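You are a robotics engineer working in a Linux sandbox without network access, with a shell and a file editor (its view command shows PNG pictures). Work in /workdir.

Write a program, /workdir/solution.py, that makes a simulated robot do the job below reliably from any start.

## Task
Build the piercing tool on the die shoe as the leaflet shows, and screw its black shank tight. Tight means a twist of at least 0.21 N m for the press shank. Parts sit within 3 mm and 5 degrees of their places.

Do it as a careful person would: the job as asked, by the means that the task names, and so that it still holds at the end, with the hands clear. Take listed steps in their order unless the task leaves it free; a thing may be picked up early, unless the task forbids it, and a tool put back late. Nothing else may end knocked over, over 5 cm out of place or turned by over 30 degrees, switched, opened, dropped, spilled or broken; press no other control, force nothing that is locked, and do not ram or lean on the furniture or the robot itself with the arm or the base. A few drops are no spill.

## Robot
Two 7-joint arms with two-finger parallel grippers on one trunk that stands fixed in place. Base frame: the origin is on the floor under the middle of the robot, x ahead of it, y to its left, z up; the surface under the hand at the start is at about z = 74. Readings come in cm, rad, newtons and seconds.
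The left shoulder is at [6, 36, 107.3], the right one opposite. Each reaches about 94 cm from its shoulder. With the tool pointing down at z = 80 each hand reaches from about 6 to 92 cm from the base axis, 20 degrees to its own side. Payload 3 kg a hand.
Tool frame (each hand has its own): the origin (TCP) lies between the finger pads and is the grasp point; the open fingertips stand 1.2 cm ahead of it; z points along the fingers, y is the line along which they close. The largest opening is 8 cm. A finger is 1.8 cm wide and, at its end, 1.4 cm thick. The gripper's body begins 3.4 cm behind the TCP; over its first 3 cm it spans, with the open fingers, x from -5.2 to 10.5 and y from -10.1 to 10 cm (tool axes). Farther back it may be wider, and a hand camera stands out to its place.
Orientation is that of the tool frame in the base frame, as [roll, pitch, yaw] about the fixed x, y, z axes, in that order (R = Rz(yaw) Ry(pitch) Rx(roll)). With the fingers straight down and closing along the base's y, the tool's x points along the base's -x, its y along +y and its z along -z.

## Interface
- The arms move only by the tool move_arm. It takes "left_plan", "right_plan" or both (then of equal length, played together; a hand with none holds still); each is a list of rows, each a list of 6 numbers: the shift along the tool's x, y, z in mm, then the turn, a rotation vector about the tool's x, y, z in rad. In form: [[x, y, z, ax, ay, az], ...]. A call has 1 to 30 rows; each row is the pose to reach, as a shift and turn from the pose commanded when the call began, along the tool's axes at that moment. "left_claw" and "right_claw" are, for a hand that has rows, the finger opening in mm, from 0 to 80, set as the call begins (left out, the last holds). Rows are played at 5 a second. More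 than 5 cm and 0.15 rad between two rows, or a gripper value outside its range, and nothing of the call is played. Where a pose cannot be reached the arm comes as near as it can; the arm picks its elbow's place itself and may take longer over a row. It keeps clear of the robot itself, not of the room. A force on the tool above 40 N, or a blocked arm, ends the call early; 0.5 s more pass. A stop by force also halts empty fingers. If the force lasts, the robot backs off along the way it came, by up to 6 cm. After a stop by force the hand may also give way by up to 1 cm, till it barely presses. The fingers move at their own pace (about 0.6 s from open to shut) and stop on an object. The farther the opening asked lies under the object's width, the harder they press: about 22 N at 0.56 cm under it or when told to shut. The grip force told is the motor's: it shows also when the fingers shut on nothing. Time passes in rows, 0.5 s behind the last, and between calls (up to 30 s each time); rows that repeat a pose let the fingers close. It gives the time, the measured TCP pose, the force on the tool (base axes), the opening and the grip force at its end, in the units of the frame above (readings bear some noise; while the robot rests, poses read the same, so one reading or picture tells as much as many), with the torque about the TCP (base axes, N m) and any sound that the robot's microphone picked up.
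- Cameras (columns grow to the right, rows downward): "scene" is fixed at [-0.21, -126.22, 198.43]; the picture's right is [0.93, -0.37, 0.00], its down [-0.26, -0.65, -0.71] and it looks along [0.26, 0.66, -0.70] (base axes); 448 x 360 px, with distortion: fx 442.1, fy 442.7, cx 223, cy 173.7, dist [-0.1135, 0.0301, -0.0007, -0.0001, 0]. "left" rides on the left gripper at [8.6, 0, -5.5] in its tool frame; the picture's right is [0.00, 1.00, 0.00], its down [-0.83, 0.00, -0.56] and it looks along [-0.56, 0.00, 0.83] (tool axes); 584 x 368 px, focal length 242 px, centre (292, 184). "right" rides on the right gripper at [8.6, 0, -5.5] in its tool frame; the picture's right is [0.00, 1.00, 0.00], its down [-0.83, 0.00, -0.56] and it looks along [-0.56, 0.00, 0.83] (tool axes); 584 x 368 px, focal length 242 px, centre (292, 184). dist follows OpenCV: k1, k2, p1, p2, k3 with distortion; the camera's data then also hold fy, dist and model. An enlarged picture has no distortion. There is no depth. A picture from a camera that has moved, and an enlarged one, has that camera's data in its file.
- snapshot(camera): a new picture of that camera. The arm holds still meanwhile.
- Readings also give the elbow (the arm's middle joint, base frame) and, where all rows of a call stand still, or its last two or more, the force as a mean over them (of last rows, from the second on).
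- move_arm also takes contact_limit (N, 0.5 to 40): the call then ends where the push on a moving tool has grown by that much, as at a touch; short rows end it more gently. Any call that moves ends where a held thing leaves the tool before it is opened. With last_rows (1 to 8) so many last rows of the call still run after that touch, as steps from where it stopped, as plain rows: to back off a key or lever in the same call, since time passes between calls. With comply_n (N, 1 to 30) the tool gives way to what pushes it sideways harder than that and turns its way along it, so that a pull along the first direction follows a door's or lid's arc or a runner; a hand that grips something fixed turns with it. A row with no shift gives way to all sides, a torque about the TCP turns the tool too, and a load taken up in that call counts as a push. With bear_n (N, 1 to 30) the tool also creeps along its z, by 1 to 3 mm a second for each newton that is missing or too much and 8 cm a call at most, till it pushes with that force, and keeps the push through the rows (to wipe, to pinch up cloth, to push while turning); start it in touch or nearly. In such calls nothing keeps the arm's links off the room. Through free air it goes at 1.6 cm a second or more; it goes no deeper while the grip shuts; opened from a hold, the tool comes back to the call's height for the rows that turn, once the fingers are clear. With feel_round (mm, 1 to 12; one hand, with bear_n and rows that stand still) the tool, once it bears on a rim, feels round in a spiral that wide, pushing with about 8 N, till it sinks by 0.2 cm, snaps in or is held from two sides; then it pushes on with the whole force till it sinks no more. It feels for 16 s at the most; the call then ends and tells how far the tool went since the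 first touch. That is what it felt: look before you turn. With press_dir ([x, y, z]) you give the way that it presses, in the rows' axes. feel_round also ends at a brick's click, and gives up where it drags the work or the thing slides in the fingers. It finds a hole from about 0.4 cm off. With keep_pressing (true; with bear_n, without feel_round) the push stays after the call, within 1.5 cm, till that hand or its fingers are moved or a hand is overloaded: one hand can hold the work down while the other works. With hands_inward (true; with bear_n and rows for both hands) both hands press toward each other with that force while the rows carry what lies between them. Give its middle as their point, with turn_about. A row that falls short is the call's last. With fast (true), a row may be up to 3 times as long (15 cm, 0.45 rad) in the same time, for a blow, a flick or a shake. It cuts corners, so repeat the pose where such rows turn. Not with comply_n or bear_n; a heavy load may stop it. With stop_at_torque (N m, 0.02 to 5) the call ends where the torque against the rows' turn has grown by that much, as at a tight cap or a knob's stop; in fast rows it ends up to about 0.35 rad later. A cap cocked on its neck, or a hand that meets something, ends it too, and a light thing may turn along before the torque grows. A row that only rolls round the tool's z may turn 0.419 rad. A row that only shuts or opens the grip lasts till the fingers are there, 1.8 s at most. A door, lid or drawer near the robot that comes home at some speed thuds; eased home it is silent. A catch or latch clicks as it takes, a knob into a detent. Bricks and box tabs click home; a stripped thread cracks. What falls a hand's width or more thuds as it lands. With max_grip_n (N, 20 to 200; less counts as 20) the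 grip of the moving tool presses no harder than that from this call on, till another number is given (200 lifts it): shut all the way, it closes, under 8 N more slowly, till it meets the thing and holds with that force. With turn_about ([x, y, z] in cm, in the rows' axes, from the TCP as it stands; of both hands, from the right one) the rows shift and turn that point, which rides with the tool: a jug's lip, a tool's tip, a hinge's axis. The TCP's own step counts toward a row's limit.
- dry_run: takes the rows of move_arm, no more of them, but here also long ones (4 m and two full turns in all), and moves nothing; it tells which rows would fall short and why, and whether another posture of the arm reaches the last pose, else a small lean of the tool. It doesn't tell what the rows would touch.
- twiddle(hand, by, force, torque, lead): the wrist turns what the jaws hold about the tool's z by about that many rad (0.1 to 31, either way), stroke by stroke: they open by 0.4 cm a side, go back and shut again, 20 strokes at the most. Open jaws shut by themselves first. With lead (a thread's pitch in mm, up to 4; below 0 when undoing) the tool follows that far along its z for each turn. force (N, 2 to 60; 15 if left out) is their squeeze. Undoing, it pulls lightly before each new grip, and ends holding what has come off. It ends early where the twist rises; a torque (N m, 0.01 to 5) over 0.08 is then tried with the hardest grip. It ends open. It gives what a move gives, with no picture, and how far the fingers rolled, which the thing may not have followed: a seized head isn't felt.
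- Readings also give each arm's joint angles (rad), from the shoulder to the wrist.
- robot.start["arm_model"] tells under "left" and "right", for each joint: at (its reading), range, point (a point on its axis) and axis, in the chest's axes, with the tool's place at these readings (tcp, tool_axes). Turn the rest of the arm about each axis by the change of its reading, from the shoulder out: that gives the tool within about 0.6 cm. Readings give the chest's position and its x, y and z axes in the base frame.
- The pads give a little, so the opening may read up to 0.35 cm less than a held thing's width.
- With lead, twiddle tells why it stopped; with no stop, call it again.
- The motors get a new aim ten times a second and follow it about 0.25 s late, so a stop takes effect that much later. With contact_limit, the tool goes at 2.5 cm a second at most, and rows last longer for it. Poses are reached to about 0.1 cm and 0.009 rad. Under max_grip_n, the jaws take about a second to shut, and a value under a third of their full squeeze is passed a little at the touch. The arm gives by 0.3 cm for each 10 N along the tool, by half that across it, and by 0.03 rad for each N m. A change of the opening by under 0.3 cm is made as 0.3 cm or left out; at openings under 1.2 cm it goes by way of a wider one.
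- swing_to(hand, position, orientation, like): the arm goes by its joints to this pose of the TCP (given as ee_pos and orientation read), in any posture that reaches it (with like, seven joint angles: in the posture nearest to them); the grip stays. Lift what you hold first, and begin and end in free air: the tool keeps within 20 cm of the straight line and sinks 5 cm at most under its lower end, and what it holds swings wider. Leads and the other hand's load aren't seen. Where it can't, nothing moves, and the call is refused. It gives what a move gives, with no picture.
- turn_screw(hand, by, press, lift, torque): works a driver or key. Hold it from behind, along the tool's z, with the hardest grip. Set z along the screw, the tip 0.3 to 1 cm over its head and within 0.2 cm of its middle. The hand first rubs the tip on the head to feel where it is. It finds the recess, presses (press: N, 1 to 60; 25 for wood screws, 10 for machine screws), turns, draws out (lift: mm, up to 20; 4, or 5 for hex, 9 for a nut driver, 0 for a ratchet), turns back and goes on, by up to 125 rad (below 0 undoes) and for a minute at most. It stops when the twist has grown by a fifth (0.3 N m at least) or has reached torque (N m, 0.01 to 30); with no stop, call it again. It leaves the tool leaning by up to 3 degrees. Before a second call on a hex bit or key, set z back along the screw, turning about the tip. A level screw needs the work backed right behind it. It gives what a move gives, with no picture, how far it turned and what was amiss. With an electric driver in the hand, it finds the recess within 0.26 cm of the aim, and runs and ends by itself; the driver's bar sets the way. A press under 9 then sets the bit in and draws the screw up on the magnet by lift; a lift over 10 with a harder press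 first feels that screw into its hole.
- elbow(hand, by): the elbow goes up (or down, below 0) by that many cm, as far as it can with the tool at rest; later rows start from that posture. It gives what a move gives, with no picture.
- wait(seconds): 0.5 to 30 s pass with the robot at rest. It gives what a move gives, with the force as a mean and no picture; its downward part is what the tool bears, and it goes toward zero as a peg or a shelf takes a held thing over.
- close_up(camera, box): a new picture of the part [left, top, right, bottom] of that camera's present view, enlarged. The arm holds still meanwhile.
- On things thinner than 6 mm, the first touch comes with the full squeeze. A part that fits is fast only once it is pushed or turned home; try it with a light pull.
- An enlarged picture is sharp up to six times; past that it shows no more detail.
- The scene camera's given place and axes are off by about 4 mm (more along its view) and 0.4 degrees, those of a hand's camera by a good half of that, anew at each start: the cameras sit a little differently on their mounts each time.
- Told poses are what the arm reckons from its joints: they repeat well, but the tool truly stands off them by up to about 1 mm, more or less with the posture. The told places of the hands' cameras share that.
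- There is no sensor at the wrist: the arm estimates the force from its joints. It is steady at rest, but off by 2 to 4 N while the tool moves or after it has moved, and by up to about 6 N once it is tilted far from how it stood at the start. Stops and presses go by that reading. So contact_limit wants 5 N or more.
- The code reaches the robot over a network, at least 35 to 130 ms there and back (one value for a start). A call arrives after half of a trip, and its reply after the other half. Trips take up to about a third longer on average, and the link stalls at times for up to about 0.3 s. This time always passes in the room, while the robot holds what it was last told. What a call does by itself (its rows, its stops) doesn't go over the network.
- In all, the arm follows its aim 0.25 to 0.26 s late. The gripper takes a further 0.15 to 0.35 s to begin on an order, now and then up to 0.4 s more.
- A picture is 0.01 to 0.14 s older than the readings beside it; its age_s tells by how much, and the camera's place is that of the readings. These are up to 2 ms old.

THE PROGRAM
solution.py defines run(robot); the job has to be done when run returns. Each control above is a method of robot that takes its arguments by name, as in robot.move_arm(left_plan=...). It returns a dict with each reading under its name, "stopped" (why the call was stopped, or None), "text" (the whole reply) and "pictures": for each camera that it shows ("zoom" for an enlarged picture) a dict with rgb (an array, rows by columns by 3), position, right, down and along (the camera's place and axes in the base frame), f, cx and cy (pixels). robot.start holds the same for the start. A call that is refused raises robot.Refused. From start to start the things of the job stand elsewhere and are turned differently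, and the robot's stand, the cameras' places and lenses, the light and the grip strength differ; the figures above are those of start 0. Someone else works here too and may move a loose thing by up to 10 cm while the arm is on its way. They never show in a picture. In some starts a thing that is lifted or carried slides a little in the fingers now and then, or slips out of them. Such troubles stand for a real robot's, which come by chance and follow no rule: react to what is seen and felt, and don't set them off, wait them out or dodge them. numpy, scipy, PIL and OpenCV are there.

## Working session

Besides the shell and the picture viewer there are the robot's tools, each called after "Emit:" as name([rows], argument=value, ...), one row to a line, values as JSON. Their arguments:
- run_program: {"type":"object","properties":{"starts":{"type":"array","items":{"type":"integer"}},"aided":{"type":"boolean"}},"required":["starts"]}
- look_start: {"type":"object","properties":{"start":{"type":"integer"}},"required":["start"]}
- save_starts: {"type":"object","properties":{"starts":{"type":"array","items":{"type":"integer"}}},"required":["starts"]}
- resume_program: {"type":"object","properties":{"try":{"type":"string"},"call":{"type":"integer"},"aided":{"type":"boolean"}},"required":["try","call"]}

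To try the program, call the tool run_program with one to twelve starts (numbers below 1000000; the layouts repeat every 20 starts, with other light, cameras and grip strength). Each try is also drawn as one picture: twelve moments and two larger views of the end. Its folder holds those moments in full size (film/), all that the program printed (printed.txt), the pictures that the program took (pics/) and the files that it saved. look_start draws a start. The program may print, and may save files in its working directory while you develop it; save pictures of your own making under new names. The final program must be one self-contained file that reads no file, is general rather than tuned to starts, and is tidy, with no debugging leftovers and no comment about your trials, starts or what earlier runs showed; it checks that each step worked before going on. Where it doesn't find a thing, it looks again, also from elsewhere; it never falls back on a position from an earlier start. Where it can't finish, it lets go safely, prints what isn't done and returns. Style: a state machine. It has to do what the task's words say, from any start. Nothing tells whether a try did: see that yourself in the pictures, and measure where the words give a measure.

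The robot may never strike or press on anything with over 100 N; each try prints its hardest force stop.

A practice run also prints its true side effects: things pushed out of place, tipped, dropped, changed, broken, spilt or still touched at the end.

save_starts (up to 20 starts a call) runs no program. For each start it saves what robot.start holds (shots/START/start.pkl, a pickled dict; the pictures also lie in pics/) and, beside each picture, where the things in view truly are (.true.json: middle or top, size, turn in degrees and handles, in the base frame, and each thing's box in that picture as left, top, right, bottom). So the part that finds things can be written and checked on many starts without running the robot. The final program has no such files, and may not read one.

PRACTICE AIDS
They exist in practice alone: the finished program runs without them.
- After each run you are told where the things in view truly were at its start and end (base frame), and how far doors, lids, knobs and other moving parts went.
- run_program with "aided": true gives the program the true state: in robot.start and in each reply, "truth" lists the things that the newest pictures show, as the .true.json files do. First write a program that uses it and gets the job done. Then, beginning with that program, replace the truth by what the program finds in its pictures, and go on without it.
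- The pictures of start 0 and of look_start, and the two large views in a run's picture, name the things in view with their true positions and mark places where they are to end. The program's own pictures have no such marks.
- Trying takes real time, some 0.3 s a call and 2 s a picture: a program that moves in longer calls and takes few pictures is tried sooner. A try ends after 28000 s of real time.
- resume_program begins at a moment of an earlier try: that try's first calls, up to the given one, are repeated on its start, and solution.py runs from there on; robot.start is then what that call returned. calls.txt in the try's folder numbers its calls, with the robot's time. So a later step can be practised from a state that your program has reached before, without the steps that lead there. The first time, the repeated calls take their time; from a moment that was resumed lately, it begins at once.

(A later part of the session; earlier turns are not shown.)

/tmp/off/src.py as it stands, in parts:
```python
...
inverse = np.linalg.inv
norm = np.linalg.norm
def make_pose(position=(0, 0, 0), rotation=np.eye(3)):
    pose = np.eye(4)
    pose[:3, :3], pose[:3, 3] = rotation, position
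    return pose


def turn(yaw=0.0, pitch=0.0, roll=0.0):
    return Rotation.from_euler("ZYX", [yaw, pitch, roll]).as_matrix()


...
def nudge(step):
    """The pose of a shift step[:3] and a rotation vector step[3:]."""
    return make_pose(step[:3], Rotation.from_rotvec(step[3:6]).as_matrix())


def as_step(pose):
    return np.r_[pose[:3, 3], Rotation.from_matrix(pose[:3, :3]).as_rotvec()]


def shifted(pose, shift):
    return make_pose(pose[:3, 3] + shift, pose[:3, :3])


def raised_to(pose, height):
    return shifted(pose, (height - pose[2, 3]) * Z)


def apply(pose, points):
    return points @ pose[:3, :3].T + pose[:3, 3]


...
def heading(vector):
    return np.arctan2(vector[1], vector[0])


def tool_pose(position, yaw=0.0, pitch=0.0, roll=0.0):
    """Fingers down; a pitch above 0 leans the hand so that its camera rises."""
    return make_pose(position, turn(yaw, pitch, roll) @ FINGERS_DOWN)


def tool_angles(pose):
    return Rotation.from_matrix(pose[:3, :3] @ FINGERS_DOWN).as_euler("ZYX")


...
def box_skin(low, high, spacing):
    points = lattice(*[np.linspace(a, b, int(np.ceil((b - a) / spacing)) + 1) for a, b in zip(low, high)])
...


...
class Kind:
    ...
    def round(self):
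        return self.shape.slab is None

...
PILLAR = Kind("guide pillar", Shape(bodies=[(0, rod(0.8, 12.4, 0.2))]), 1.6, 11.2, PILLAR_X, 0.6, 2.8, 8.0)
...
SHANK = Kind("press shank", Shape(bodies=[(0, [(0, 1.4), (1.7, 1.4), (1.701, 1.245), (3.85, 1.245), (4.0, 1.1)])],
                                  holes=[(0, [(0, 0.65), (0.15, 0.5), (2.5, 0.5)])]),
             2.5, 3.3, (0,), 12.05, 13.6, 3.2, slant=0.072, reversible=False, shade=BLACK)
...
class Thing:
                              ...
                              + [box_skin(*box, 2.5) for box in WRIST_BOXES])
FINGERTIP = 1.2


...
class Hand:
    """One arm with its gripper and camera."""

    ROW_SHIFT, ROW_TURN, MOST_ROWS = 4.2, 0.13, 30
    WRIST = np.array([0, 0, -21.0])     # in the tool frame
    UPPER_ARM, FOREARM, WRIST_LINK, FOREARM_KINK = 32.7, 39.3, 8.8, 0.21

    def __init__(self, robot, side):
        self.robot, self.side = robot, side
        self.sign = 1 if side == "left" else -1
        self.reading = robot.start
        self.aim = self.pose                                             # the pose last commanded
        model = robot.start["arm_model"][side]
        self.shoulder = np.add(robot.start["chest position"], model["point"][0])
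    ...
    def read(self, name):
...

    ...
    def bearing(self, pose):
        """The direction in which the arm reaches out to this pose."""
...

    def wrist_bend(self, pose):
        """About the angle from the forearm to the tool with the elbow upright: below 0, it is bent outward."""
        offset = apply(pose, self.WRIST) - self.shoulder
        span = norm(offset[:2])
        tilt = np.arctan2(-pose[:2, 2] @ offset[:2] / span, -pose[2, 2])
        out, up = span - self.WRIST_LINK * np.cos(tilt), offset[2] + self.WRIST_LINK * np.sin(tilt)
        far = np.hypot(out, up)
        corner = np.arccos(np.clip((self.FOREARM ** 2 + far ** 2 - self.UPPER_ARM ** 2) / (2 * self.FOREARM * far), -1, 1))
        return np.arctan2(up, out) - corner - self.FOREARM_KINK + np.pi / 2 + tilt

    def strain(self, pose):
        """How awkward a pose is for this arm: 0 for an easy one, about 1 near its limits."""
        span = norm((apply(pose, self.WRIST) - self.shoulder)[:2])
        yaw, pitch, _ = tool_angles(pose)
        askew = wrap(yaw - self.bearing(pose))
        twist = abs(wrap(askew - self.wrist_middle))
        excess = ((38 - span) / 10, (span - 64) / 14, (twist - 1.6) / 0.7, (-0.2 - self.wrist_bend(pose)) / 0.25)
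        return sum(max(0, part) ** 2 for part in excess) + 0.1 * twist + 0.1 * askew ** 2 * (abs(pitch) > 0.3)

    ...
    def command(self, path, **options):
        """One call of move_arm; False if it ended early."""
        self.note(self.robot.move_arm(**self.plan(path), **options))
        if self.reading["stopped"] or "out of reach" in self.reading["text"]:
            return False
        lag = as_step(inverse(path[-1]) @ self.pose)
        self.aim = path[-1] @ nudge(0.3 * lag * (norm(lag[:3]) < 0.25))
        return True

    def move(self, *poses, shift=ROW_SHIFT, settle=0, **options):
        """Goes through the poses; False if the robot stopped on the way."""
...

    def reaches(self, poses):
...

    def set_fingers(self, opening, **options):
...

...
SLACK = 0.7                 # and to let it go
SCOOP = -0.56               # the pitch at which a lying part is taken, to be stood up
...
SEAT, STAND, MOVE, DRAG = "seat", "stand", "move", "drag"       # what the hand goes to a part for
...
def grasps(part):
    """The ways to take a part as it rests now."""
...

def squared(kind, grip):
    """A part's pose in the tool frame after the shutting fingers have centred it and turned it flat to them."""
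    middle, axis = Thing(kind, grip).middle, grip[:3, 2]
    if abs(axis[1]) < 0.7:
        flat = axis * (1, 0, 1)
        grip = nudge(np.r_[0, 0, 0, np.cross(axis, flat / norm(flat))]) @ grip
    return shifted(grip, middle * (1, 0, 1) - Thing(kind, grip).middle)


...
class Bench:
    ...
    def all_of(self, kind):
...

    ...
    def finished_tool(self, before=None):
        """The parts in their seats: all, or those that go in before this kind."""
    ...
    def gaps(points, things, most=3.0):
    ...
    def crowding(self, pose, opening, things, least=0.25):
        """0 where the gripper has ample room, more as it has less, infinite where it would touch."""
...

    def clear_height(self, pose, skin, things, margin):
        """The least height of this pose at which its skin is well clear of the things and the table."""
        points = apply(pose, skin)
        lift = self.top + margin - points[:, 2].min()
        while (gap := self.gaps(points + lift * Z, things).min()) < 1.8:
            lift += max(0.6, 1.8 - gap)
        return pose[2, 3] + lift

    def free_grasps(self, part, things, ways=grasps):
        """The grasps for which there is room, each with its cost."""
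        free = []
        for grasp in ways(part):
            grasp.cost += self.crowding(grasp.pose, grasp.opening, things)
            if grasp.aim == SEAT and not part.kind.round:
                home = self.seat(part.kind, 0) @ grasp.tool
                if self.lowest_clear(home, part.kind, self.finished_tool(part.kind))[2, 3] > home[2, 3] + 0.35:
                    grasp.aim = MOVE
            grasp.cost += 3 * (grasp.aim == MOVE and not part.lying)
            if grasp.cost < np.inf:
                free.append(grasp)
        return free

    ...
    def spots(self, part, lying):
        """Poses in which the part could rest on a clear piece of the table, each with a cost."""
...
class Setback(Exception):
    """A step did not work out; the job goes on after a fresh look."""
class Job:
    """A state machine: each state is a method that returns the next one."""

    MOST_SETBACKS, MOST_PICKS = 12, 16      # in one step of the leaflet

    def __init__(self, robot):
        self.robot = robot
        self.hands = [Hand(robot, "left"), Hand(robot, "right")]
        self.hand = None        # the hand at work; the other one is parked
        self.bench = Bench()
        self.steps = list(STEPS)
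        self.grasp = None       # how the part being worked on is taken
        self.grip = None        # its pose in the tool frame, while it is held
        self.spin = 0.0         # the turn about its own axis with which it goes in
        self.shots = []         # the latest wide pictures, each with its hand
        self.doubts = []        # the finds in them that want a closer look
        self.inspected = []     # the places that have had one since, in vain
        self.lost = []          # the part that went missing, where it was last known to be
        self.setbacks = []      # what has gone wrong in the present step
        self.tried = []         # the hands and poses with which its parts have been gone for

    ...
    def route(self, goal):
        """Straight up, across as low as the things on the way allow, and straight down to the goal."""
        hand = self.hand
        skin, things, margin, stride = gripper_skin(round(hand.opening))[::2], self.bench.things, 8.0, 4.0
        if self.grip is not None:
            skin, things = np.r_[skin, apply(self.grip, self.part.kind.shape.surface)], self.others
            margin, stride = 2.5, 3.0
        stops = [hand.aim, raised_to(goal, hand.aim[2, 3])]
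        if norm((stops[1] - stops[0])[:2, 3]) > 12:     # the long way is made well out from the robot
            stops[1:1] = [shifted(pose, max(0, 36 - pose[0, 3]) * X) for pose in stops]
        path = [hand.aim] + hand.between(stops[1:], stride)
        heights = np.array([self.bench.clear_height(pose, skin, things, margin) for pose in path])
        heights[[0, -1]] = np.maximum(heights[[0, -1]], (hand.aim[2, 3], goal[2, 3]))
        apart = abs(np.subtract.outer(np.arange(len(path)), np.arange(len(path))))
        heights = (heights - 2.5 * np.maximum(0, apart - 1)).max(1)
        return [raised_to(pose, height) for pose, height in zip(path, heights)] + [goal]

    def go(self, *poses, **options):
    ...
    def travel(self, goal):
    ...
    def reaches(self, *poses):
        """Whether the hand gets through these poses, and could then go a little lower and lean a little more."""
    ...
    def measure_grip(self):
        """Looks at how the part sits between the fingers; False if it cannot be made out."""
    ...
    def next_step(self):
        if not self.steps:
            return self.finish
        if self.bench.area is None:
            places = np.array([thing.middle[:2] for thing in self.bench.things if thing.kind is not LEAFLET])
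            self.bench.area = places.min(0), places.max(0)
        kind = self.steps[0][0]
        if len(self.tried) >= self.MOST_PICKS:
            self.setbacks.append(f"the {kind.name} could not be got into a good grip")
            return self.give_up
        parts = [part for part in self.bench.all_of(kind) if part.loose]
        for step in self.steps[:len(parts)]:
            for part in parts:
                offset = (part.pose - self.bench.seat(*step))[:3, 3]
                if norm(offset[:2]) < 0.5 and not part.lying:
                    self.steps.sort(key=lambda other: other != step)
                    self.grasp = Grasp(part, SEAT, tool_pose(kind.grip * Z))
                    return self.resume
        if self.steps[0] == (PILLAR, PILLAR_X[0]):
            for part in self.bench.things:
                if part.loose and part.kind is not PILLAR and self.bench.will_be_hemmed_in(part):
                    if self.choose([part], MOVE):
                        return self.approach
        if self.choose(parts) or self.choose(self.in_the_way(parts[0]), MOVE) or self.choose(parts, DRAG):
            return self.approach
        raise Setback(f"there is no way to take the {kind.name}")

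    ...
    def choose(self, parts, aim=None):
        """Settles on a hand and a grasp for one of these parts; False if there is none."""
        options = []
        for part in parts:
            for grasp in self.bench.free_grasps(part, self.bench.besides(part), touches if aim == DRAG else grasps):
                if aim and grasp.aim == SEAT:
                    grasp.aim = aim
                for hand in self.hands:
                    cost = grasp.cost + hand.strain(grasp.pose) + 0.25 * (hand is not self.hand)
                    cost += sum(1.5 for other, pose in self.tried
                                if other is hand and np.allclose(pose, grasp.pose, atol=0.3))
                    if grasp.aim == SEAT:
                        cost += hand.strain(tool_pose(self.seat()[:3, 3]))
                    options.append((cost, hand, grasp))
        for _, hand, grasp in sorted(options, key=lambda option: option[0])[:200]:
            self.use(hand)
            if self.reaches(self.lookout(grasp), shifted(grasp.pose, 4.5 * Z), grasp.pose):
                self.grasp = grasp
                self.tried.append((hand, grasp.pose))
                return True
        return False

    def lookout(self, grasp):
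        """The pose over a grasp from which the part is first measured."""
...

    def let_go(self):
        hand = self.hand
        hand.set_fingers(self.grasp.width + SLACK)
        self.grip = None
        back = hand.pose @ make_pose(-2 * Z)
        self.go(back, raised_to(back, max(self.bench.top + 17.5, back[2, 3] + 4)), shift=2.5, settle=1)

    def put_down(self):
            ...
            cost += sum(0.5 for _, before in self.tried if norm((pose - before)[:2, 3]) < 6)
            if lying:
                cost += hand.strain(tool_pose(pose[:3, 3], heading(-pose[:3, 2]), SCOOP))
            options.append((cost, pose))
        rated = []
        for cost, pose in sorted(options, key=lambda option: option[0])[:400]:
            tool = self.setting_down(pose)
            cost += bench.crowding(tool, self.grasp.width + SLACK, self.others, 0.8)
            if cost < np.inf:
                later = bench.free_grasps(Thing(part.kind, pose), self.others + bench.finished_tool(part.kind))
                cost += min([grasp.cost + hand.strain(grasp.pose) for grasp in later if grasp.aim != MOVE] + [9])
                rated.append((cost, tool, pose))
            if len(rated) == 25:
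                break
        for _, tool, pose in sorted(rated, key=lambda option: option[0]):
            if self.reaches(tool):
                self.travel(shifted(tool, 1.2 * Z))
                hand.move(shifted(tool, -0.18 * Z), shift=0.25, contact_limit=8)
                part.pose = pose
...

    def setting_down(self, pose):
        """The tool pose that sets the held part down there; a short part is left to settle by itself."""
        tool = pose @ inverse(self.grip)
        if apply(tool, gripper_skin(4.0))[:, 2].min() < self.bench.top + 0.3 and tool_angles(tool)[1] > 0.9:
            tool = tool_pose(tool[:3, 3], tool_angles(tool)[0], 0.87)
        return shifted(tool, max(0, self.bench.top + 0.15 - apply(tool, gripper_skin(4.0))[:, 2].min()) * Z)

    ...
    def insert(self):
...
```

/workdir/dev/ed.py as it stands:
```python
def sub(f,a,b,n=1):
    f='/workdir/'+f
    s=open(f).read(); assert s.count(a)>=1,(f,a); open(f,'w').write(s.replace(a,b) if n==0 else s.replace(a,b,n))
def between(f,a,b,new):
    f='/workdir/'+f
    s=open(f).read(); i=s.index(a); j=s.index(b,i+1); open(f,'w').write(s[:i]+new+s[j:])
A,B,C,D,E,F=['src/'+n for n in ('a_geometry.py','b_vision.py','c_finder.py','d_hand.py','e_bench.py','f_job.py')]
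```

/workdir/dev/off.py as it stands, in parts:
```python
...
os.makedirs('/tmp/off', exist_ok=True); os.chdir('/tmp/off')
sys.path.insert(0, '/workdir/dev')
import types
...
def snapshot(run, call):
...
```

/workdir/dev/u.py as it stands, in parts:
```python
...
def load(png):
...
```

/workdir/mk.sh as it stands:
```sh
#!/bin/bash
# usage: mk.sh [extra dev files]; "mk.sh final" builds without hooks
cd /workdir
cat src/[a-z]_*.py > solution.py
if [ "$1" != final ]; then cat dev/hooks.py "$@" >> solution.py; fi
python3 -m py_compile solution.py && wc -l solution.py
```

```bash
cd /workdir && cat > /tmp/e4.py <<'EOF'
import sys; sys.path.insert(0,'/workdir/dev')
from ed import *
between(D,'''    def wrist_bend(self, pose):''','''    def strain(self, pose):''','''    def wrist_angles(self, pose):
        """With the elbow upright, about how far the tool leans outward and how far the forearm points up."""
        offset = apply(pose, self.WRIST) - self.shoulder
        span = norm(offset[:2])
        tilt = np.arctan2(pose[:2, 2] @ offset[:2] / span, -pose[2, 2])
        out, up = span - self.WRIST_LINK * np.cos(tilt), offset[2] - self.WRIST_LINK * np.sin(tilt)
        far = np.hypot(out, up)
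        corner = np.arccos(np.clip((self.FOREARM ** 2 + far ** 2 - self.UPPER_ARM ** 2) / (2 * self.FOREARM * far), -1, 1))
        return tilt, np.arctan2(up, out) - corner - self.FOREARM_KINK

    def forearm_skin(self, pose):
        """Points round the forearm's lower end, in the base frame."""
        along = turn(self.bearing(pose), -self.wrist_angles(pose)[1]) @ X
        across = np.cross(along, pose[:3, 2])
        across /= norm(across)
        joint = apply(pose, self.WRIST) - self.WRIST_LINK * np.cross(pose[:3, 2], across)
        return joint + FOREARM_SKIN @ np.array([along, across, np.cross(along, across)])

''')
sub(D,'''        excess = ((38 - span) / 10, (span - 64) / 14, (twist - 1.6) / 0.7, (-0.2 - self.wrist_bend(pose)) / 0.25)
''','''        tilt, slope = self.wrist_angles(pose)
        bent_outward = tilt - slope - np.pi / 2
        excess = ((38 - span) / 10, (span - 64) / 14, (twist - 1.6) / 0.7, (bent_outward - 0.2) / 0.25)
''')
sub(A,'''FINGERTIP = 1.2
''','''FOREARM_SKIN = box_skin((-24.0, -13.0, -5.5), (5.0, 13.0, 5.5), 2.5)      # from the wrist joint, x along the arm
FINGERTIP = 1.2
''')
sub(D,'''        lag = as_step(inverse(path[-1]) @ self.pose)
        self.aim = path[-1] @ nudge(0.3 * lag * (norm(lag[:3]) < 0.25))
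        return True
''','''        lag = as_step(inverse(path[-1]) @ self.pose)
        if norm(lag[:3]) < 0.25 + 0.05 * norm(self.read("ft_force")) and "bear_n" not in options:
            self.aim = path[-1] @ nudge(0.3 * lag * (norm(lag[:3]) < 0.25))
        return True
''')
sub(F,'''        heights = np.array([self.bench.clear_height(pose, skin, things, margin) for pose in path])
''','''        heights = np.array([pose[2, 3] + self.bench.lift(np.r_[apply(pose, skin), hand.forearm_skin(pose)], things, margin)
                            for pose in path])
''')
between(E,'''    def clear_height(self''','''    def free_grasps(''','''    def lift(self, points, things, margin):
        """The least lift that takes these points well clear of the things, and a margin over the table."""
        lift = self.top + margin - points[:, 2].min()
        while (gap := self.gaps(points + lift * Z, things).min()) < 1.8:
            lift += max(0.6, 1.8 - gap)
        return lift

    def effort(self, hand, pose):
        """How awkward a pose is for an arm: infinite where its forearm would touch something."""
        return hand.strain(pose) if self.gaps(hand.forearm_skin(pose), self.things).min() > 0.8 else np.inf

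''')
sub(F,'''cost = grasp.cost + hand.strain(grasp.pose) + 0.25''','''cost = grasp.cost + self.bench.effort(hand, grasp.pose) + 0.25''')
sub(F,'''                    options.append((cost, hand, grasp))
''','''                    if cost < np.inf:
                        options.append((cost, hand, grasp))
''')
between(F,'''    def let_go(self):''','''    def setting_down(''','''    def let_go(self, slacks=(SLACK,)):
        hand = self.hand
        for slack in slacks:
            hand.set_fingers(self.grasp.width + slack)
        self.grip = None
        back = hand.pose @ make_pose(-2 * Z)
        self.go(back, raised_to(back, max(self.bench.top + 17.5, back[2, 3] + 4)), shift=2.5, settle=1)

    def put_down(self):
        """Sets the part down where it can be taken well: upright if it was scooped up, else as it was."""
        hand, part = self.hand, self.part
        if not part.lying:      # a lying part shows the camera little but its end
            self.measure_grip()
        lying = part.lying and self.grasp.aim != STAND
        if self.grasp.aim == STAND and self.grip[0, 2] < 0:
            self.grip = self.grip @ part.kind.reversal
        for pose in self.best_spots(lying):
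            tool = self.setting_down(pose)
            if self.reaches(tool):
                self.tried.append((hand, tool))
                self.travel(shifted(tool, 1.2 * Z))
                hand.move(shifted(tool, -0.18 * Z), shift=0.25, contact_limit=8)
                part.pose = pose
                self.let_go((SLACK, SLACK + 1.0) if lying else (SLACK,))
                return self.next_step
        raise Setback(f"there is no room to put the {part.kind.name} down")

    def best_spots(self, lying):
        """Poses on the table for the held part, by how well it can be set down there and taken up again."""
        hand, kind, bench = self.hand, self.part.kind, self.bench
        options = []
        for cost, pose in bench.spots(self.part, lying):
            cost += sum(0.5 for _, before in self.tried if norm((pose - before)[:2, 3]) < 8)
            again = tool_pose(pose[:3, 3], heading(-pose[:3, 2]), SCOOP)
            foreseen = lying and min(other.strain(again) for other in self.hands)
            options.append((cost + hand.strain(pose @ inverse(self.grip)) + foreseen, cost, pose))
        things, rated = self.others + bench.finished_tool(kind), []
        for _, cost, pose in sorted(options, key=lambda option: option[0])[:600]:
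            tool = self.setting_down(pose)
            cost += bench.crowding(tool, self.grasp.width + SLACK, self.others, 0.8) + bench.effort(hand, tool)
            if cost < np.inf:
                later = bench.free_grasps(Thing(kind, pose), things, useful_grasps)
                again = min([grasp.cost + bench.effort(other, grasp.pose)
                             for grasp, other in product(later, self.hands) if grasp.aim != MOVE] + [9])
                rated.append((cost + again, again < 3, pose))
            if sum(good for _, good, _ in rated) == 25:
                break
        return [pose for *_, pose in sorted(rated, key=lambda option: option[0])[:60]]

''')
sub(E,'''def squared(kind, grip):''','''def useful_grasps(part):
    return [grasp for grasp in grasps(part) if grasp.aim != MOVE]


def squared(kind, grip):''')
sub(F,'''MOST_SETBACKS, MOST_PICKS = 12, 16 ''','''MOST_SETBACKS, MOST_TRIES = 12, 30 ''')
sub(F,'''self.MOST_PICKS''','''self.MOST_TRIES''')
sub(F,'''with which its parts have been gone for''','''with which its parts have been taken and put down''')
EOF
python3 /tmp/e4.py && ./mk.sh && git diff --stat 2>/dev/null | tail -1; cat > /tmp/t.py <<'EOF'
import sys,re,time; sys.path.insert(0,'/workdir/dev')
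from off import *
for run,c,p in (('037_start51',391,((41.49,-41.49,80.32),.82,.868)),('037_start53',402,((54.5,-35.22,79.45),.78,1.08)),('037_start59',419,None)):
    j=snapshot(run,c); h=j.hand
    if p:
        T=tool_pose(*p); print(run,j.bench.gaps(h.forearm_skin(T),j.bench.things).min(), h.wrist_angles(T))
    t0=time.time(); sp=j.best_spots(False); print(time.time()-t0,len(sp))
    for pose in sp[:3]:
        T=j.setting_down(pose); print('  ',T[:3,3],tool_angles(T),j.bench.gaps(h.forearm_skin(T),j.bench.things).min(),h.strain(T))
for run,c in (('037_start55',388),('037_start55',403),('037_start50',442)):
    j=snapshot(run,c); h=j.hand
    t0=time.time(); sp=j.best_spots(True); print(run,time.time()-t0,len(sp))
    for pose in sp[:3]:
        T=j.setting_down(pose); print('  ',T[:3,3],tool_angles(T),h.strain(T),[ (round(g.cost,2),[round(j.bench.effort(o,g.pose),2) for o in j.hands]) for g in j.bench.free_grasps(Thing(SHANK,pose),j.others,useful_grasps)])
T=tool_pose((50,0,75.4)); s=h.forearm_skin(T); print(s.min(0),s.max(0))
T=tool_pose((72,20,75.4)); s=h.forearm_skin(T); print(s.min(0),s.max(0))
EOF
python3 /tmp/t.py
```

```text
1925 solution.py
037_start51 3.0 (np.float64(-0.7399197063357307), np.float64(-1.2305374224008374))
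3.5330071449279785 25
   [ 40.4  -41.65  77.2 ] [0.78 1.08 0.  ] 0.8229409868827217 0.05522104706545813
   [ 40.49 -41.79  77.2 ] [0.39 1.08 0.  ] 2.2501755100730407 0.0553044782769541
   [ 40.52 -41.95  77.2 ] [-0.    1.08  0.  ] 3.0 0.06865321507703852
037_start53 -0.20971758725828948 (np.float64(-1.0080830730609935), np.float64(-0.9270792267169063))
3.8453946113586426 25
   [ 51.27 -35.65  77.22] [-0.    1.09 -0.  ] 3.0 0.07917122718997016
   [ 48.27 -35.65  77.22] [-0.    1.09 -0.  ] 3.0 0.07919592386673328
   [ 54.24 -35.5   77.22] [ 0.39  1.09 -0.  ] 2.0206549439001162 0.07610342861380005
4.7074198722839355 25
   [ 51.29 -25.33  77.19] [0.79 1.08 0.  ] 1.2945641559794472 0.054519302090881475
   [ 42.38 -25.47  77.19] [0.4  1.08 0.  ] 1.3363388386806065 0.0714837970853155
   [ 45.38 -25.47  77.19] [0.4  1.08 0.  ] 2.751286901682127 0.07016017677451915
037_start55 3.072666883468628 60
   [58.12 15.07 75.47] [ 1.96 -0.   -0.  ] 0.446730814780845 [(np.float64(0.0), [np.float64(0.11), np.float64(5.0)])]
   [56.03  9.07 75.47] [ 1.18 -0.   -0.  ] 0.08978265402205529 [(np.float64(0.0), [np.float64(0.37), np.float64(4.62)])]
   [55.57 15.16 75.47] [ 1.57 -0.   -0.  ] 0.2659142521143576 [(np.float64(0.03), [np.float64(0.25), np.float64(6.32)])]
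037_start55 2.795806407928467 60
   [56.02  9.04 75.48] [ 1.18 -0.    0.01] 0.08878466230789536 [(np.float64(0.0), [np.float64(0.37), np.float64(4.62)])]
   [58.13 15.04 75.48] [ 1.96 -0.    0.01] 0.45720317699881546 [(np.float64(0.0), [np.float64(0.11), np.float64(5.0)])]
   [55.57 12.13 75.48] [ 1.57 -0.    0.01] 0.13542026399054333 [(np.float64(0.0), [np.float64(0.23), np.float64(6.11)])]
037_start50 2.0596208572387695 44
   [38.12 21.22 75.43] [-2.75 -0.   -0.  ] 0.1994164975034965 [(np.float64(0.0), [np.float64(3.27), np.float64(0.22)])]
   [42.25 22.92 75.43] [ 1.57 -0.   -0.  ] 0.1560340663377716 [(np.float64(0.0), [np.float64(0.33), np.float64(5.23)])]
   [38.12 24.22 75.43] [-2.75 -0.   -0.  ] 0.2684843654252455 [(np.float64(0.0), [np.float64(4.84), np.float64(0.22)])]
[ 23.58 -24.94  89.61] [ 56.87   8.95 120.58]
[ 38.25 -11.41  89.52] [ 78.72  28.48 109.78]
```

```bash
cd /workdir && cat > /tmp/t.py <<'EOF'
import sys,re,time; sys.path.insert(0,'/workdir/dev')
from off import *
st=pickle.load(open('/workdir/shots/0/start.pkl','rb'))
def fk(side,q):
    m=st['arm_model'][side]; P=np.array(m['point'],float); A=np.array(m['axis'],float); tcp=np.array(m['tcp'],float)
    for i in range(7):
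        R=Rotation.from_rotvec(A[i]*(q[i]-m['at'][i])).as_matrix()
        P[i+1:]=(P[i+1:]-P[i])@R.T+P[i]; A[i+1:]=A[i+1:]@R.T; tcp=R@(tcp-P[i])+P[i]
    c=np.array([0,0,107.29]); return P+c,A,tcp+c
if __name__=='__main__':
  for run,c in (('037_start51',393),('037_start51',396),('037_start51',399),('037_start53',404),('037_start53',407),('037_start59',421),('037_start59',424)):
    j=snapshot(run,c); h=j.hand; q=h.read('joint angles'); P,A,tcp=fk(h.side,q)
    T=h.pose; tops=[apply(t.pose,12.4*Z) for t in j.bench.all_of(PILLAR)]; top=min(tops,key=lambda p:norm(p-P[5]))
    along=turn(h.bearing(T), -h.wrist_angles(T)[1])@X
    F=np.array([A[4],A[5],np.cross(A[4],A[5])])
    print(run,c,'q',np.array(q),'elbow',P[3],'W',P[5],'f',A[4],'z6',A[5],'\n   model f',along,'gap',round(j.bench.gaps(h.forearm_skin(T),j.bench.things,9).min(),1),'pillar in link5',F@(top-P[5]),'tcp err',tcp-T[:3,3])
EOF
python3 /tmp/t.py; cp /tmp/t.py dev/fk.py
```

```text
037_start51 393 q [ 1.36  0.99 -1.11  2.41  0.39  1.05 -1.03] elbow [ 19.03  -9.7  121.61] W [ 44.48 -26.76  97.05] f [ 0.49 -0.57 -0.66] z6 [-0.01  0.75 -0.66] 
   model f [ 0.33  0.05 -0.94] gap 6.4 pillar in link5 [ 2.7  10.24 -4.28] tcp err [-0.03  0.06 -0.05]
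037_start51 396 q [ 1.36  1.02 -1.11  2.36  0.32  1.17 -0.99] elbow [ 19.15  -9.26 120.65] W [ 45.79 -25.91  97.09] f [ 0.53 -0.57 -0.63] z6 [-0.07  0.71 -0.7 ] 
   model f [ 0.36  0.05 -0.93] gap 5.5 pillar in link5 [ 2.21 10.13 -4.95] tcp err [ 0.05  0.04 -0.04]
037_start51 399 q [ 1.36  1.04 -1.12  2.33  0.27  1.26 -0.96] elbow [ 19.32  -9.08 120.12] W [ 46.56 -25.47  97.07] f [ 0.54 -0.56 -0.62] z6 [-0.12  0.68 -0.72] 
   model f [ 0.38  0.06 -0.92] gap 4.9 pillar in link5 [ 1.85 10.21 -5.21] tcp err [-0.04 -0.02  0.01]
037_start53 404 q [ 0.62  0.89 -0.46  1.71 -0.21  1.54 -0.53] elbow [ 31.88 -21.9  121.37] W [ 61.79 -21.67  95.93] f [ 0.62 -0.09 -0.78] z6 [-0.44  0.78 -0.45] 
   model f [ 0.59  0.13 -0.8 ] gap -0.2 pillar in link5 [ 3.48  9.71 -4.14] tcp err [0.05 0.04 0.02]
037_start53 407 q [ 0.61  0.89 -0.45  1.72 -0.22  1.54 -0.52] elbow [ 31.91 -22.14 121.55] W [ 61.61 -21.95  95.85] f [ 0.62 -0.09 -0.78] z6 [-0.44  0.78 -0.44] 
   model f [ 0.58  0.13 -0.8 ] gap -0.1 pillar in link5 [ 3.6   9.79 -3.81] tcp err [-0.   -0.05 -0.01]
037_start59 421 q [ 1.18  0.94 -0.79  1.93  0.17  1.54 -0.61] elbow [ 22.38 -11.45 121.28] W [ 52.35 -11.2   95.91] f [ 0.66 -0.15 -0.74] z6 [-0.38  0.77 -0.5 ] 
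   model f [ 0.46  0.21 -0.86] gap 1.7 pillar in link5 [ 2.36  9.77 -4.83] tcp err [-0.05  0.01 -0.07]
037_start59 424 q [ 1.18  0.94 -0.79  1.92  0.17  1.54 -0.61] elbow [ 22.38 -11.45 121.28] W [ 52.41 -11.08  95.99] f [ 0.66 -0.15 -0.74] z6 [-0.39  0.77 -0.51] 
   model f [ 0.46  0.21 -0.86] gap 1.7 pillar in link5 [ 2.38  9.78 -4.92] tcp err [ 0.07 -0.01  0.03]
```

```bash
cd /workdir && cat > /tmp/e5.py <<'EOF'
import sys; sys.path.insert(0,'/workdir/dev')
from ed import *
between(D,'''    def forearm_skin(self, pose):''','''    def strain(self, pose):''','''    def forearm_skin(self, pose, swivels=(0.0,)):
        """Points round the forearm's lower end, in the base frame, with the elbow swung aside by these angles."""
        wrist, axis, skins = apply(pose, self.WRIST), pose[:3, 2], []
        upright = turn(self.bearing(pose), -self.wrist_angles(pose)[1]) @ X
        for swivel in swivels:
            along = Rotation.from_rotvec(swivel * (wrist - self.shoulder) / norm(wrist - self.shoulder)).apply(upright)
            across = np.cross(along, axis) / norm(np.cross(along, axis))
            joint = wrist - self.WRIST_LINK * np.cross(axis, across)
            skins.append(joint + FOREARM_SKIN @ np.array([along, across, np.cross(along, across)]))
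        return np.concatenate(skins)

''')
sub(D,'''+ 0.1 * twist + 0.1 * askew ** 2 * (abs(pitch) > 0.3)''','''+ 0.1 * twist + 0.35 * (askew * pitch) ** 2''')
sub(D,'''    UPPER_ARM, FOREARM,''','''    SWIVELS = (-0.9, 0.0, 0.9)          # the arm places its elbow itself
    UPPER_ARM, FOREARM,''')
sub(A,'''(5.0, 13.0, 5.5), 2.5)  ''','''(5.0, 13.0, 5.5), 3.0)  ''')
sub(E,'''        """How awkward a pose is for an arm: infinite where its forearm would touch something."""
        return hand.strain(pose) if self.gaps(hand.forearm_skin(pose), self.things).min() > 0.8 else np.inf
''','''        """How awkward a pose is for an arm: more where its forearm might touch something, infinite where it would."""
        if self.gaps(hand.forearm_skin(pose), self.things).min() < 0.8:
            return np.inf
        return hand.strain(pose) + 2.5 * (self.gaps(hand.forearm_skin(pose, hand.SWIVELS), self.things).min() < 0.8)
''')
sub(F,'''        heights = np.array([pose[2, 3] + self.bench.lift(np.r_[apply(pose, skin), hand.forearm_skin(pose)], things, margin)
                            for pose in path])
''','''        bulks = [np.r_[apply(pose, skin), hand.forearm_skin(pose, hand.SWIVELS)] for pose in path]
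        heights = np.array([pose[2, 3] + self.bench.lift(bulk, things, margin) for pose, bulk in zip(path, bulks)])
''')
sub(F,'''rated.append((cost + again, again < 3, pose))''','''rated.append((cost + again, cost + again < 3, pose))''')
EOF
python3 /tmp/e5.py && ./mk.sh && cat > /tmp/t.py <<'EOF'
import sys,re,time; sys.path.insert(0,'/workdir/dev')
from off import *
for run,c in (('037_start51',393),('037_start51',399),('037_start53',404),('037_start59',421)):
    j=snapshot(run,c); h=j.hand; print([round(j.bench.gaps(h.forearm_skin(h.pose,[s]),j.bench.things,9).min(),1) for s in h.SWIVELS])
for run,c in (('037_start51',391),('037_start53',402),('037_start59',419)):
    j=snapshot(run,c); h=j.hand
    t0=time.time(); sp=j.best_spots(False); print(time.time()-t0,len(sp))
    for pose in sp[:3]:
        T=j.setting_down(pose); print('  ',T[:3,3],tool_angles(T),h.bearing(T),j.bench.gaps(h.forearm_skin(T,h.SWIVELS),j.bench.things,9).min(),h.strain(T))
    t0=time.time(); r=j.route(j.setting_down(sp[0])); print(time.time()-t0,[round(p[2,3]) for p in r])
j=snapshot('037_start59',157); h=j.hand; t0=time.time(); r=j.route(j.lookout(j.grasp)); print(time.time()-t0,[round(p[2,3]) for p in r])
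T=tool_pose((50,0,75.4)); s=h.forearm_skin(T,h.SWIVELS); print(s.min(0),s.max(0))
T=tool_pose((72,20,75.4)); s=h.forearm_skin(T,h.SWIVELS); print(s.min(0),s.max(0))
EOF
python3 /tmp/t.py
```

```text
1931 solution.py
[np.float64(-0.5), np.float64(6.5), np.int64(9)]
[np.float64(-0.4), np.float64(4.9), np.float64(8.7)]
[np.float64(-0.6), np.float64(-0.0), np.float64(3.2)]
[np.float64(-0.5), np.float64(1.7), np.float64(6.2)]
5.702351093292236 28
   [ 40.52 -41.95  77.2 ] [-0.    1.08  0.  ] -0.11205251197334112 6.171625773217642 0.07245042433407264
   [ 40.49 -42.11  77.2 ] [-0.39  1.08  0.  ] -0.25066114247881094 6.330904693210483 0.10112664076582491
   [ 40.49 -41.79  77.2 ] [0.39 1.08 0.  ] 0.02472304810457559 1.0253275225622436 0.0966707439216386
0.07892155647277832 [79, 79, 79, 79, 80, 80, 80, 80, 80, 80, 80, 80, 80, 80, 80, 80, 80, 77]
5.724650144577026 28
   [ 51.27 -35.65  77.22] [-0.    1.09 -0.  ] 0.0049462689815675314 2.83582422457589 0.07918350874508708
   [ 48.27 -35.65  77.22] [-0.    1.09 -0.  ] 0.005190117007873135 0.8916229789776925 0.07920917882532927
   [ 54.27 -35.65  77.22] [-0.    1.09 -0.  ] 0.004724306049177811 4.594081376593199 0.12067026415731226
0.4906435012817383 [79, 80, 83, 83, 84, 86, 89, 89, 89, 89, 89, 90, 90, 90, 88, 87, 87, 87, 85, 82, 77]
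8.853170394897461 44
   [ 48.38 -25.47  77.19] [0.4  1.08 0.  ] 0.2888744303856046 2.198471950720579 0.07250162856045138
   [ 45.41 -25.63  77.19] [0.   1.08 0.  ] 0.1782197267808082 6.197443481500285 0.10856716665950854
   [ 42.41 -25.63  77.19] [0.   1.08 0.  ] 0.18773740778248524 4.20361806466313 0.11091337655627974
0.437056303024292 [79, 80, 83, 85, 85, 85, 87, 90, 91, 91, 92, 92, 92, 92, 92, 91, 88, 88, 88, 85, 83, 77]
0.06440138816833496 [91, 91, 89, 86, 84, 83, 84, 87, 89, 90, 93, 93, 93]
[ 16.51 -20.69  88.99] [ 65.01  31.96 120.58]
[37.55 -5.74 89.08] [ 81.46  53.43 118.8 ]
```

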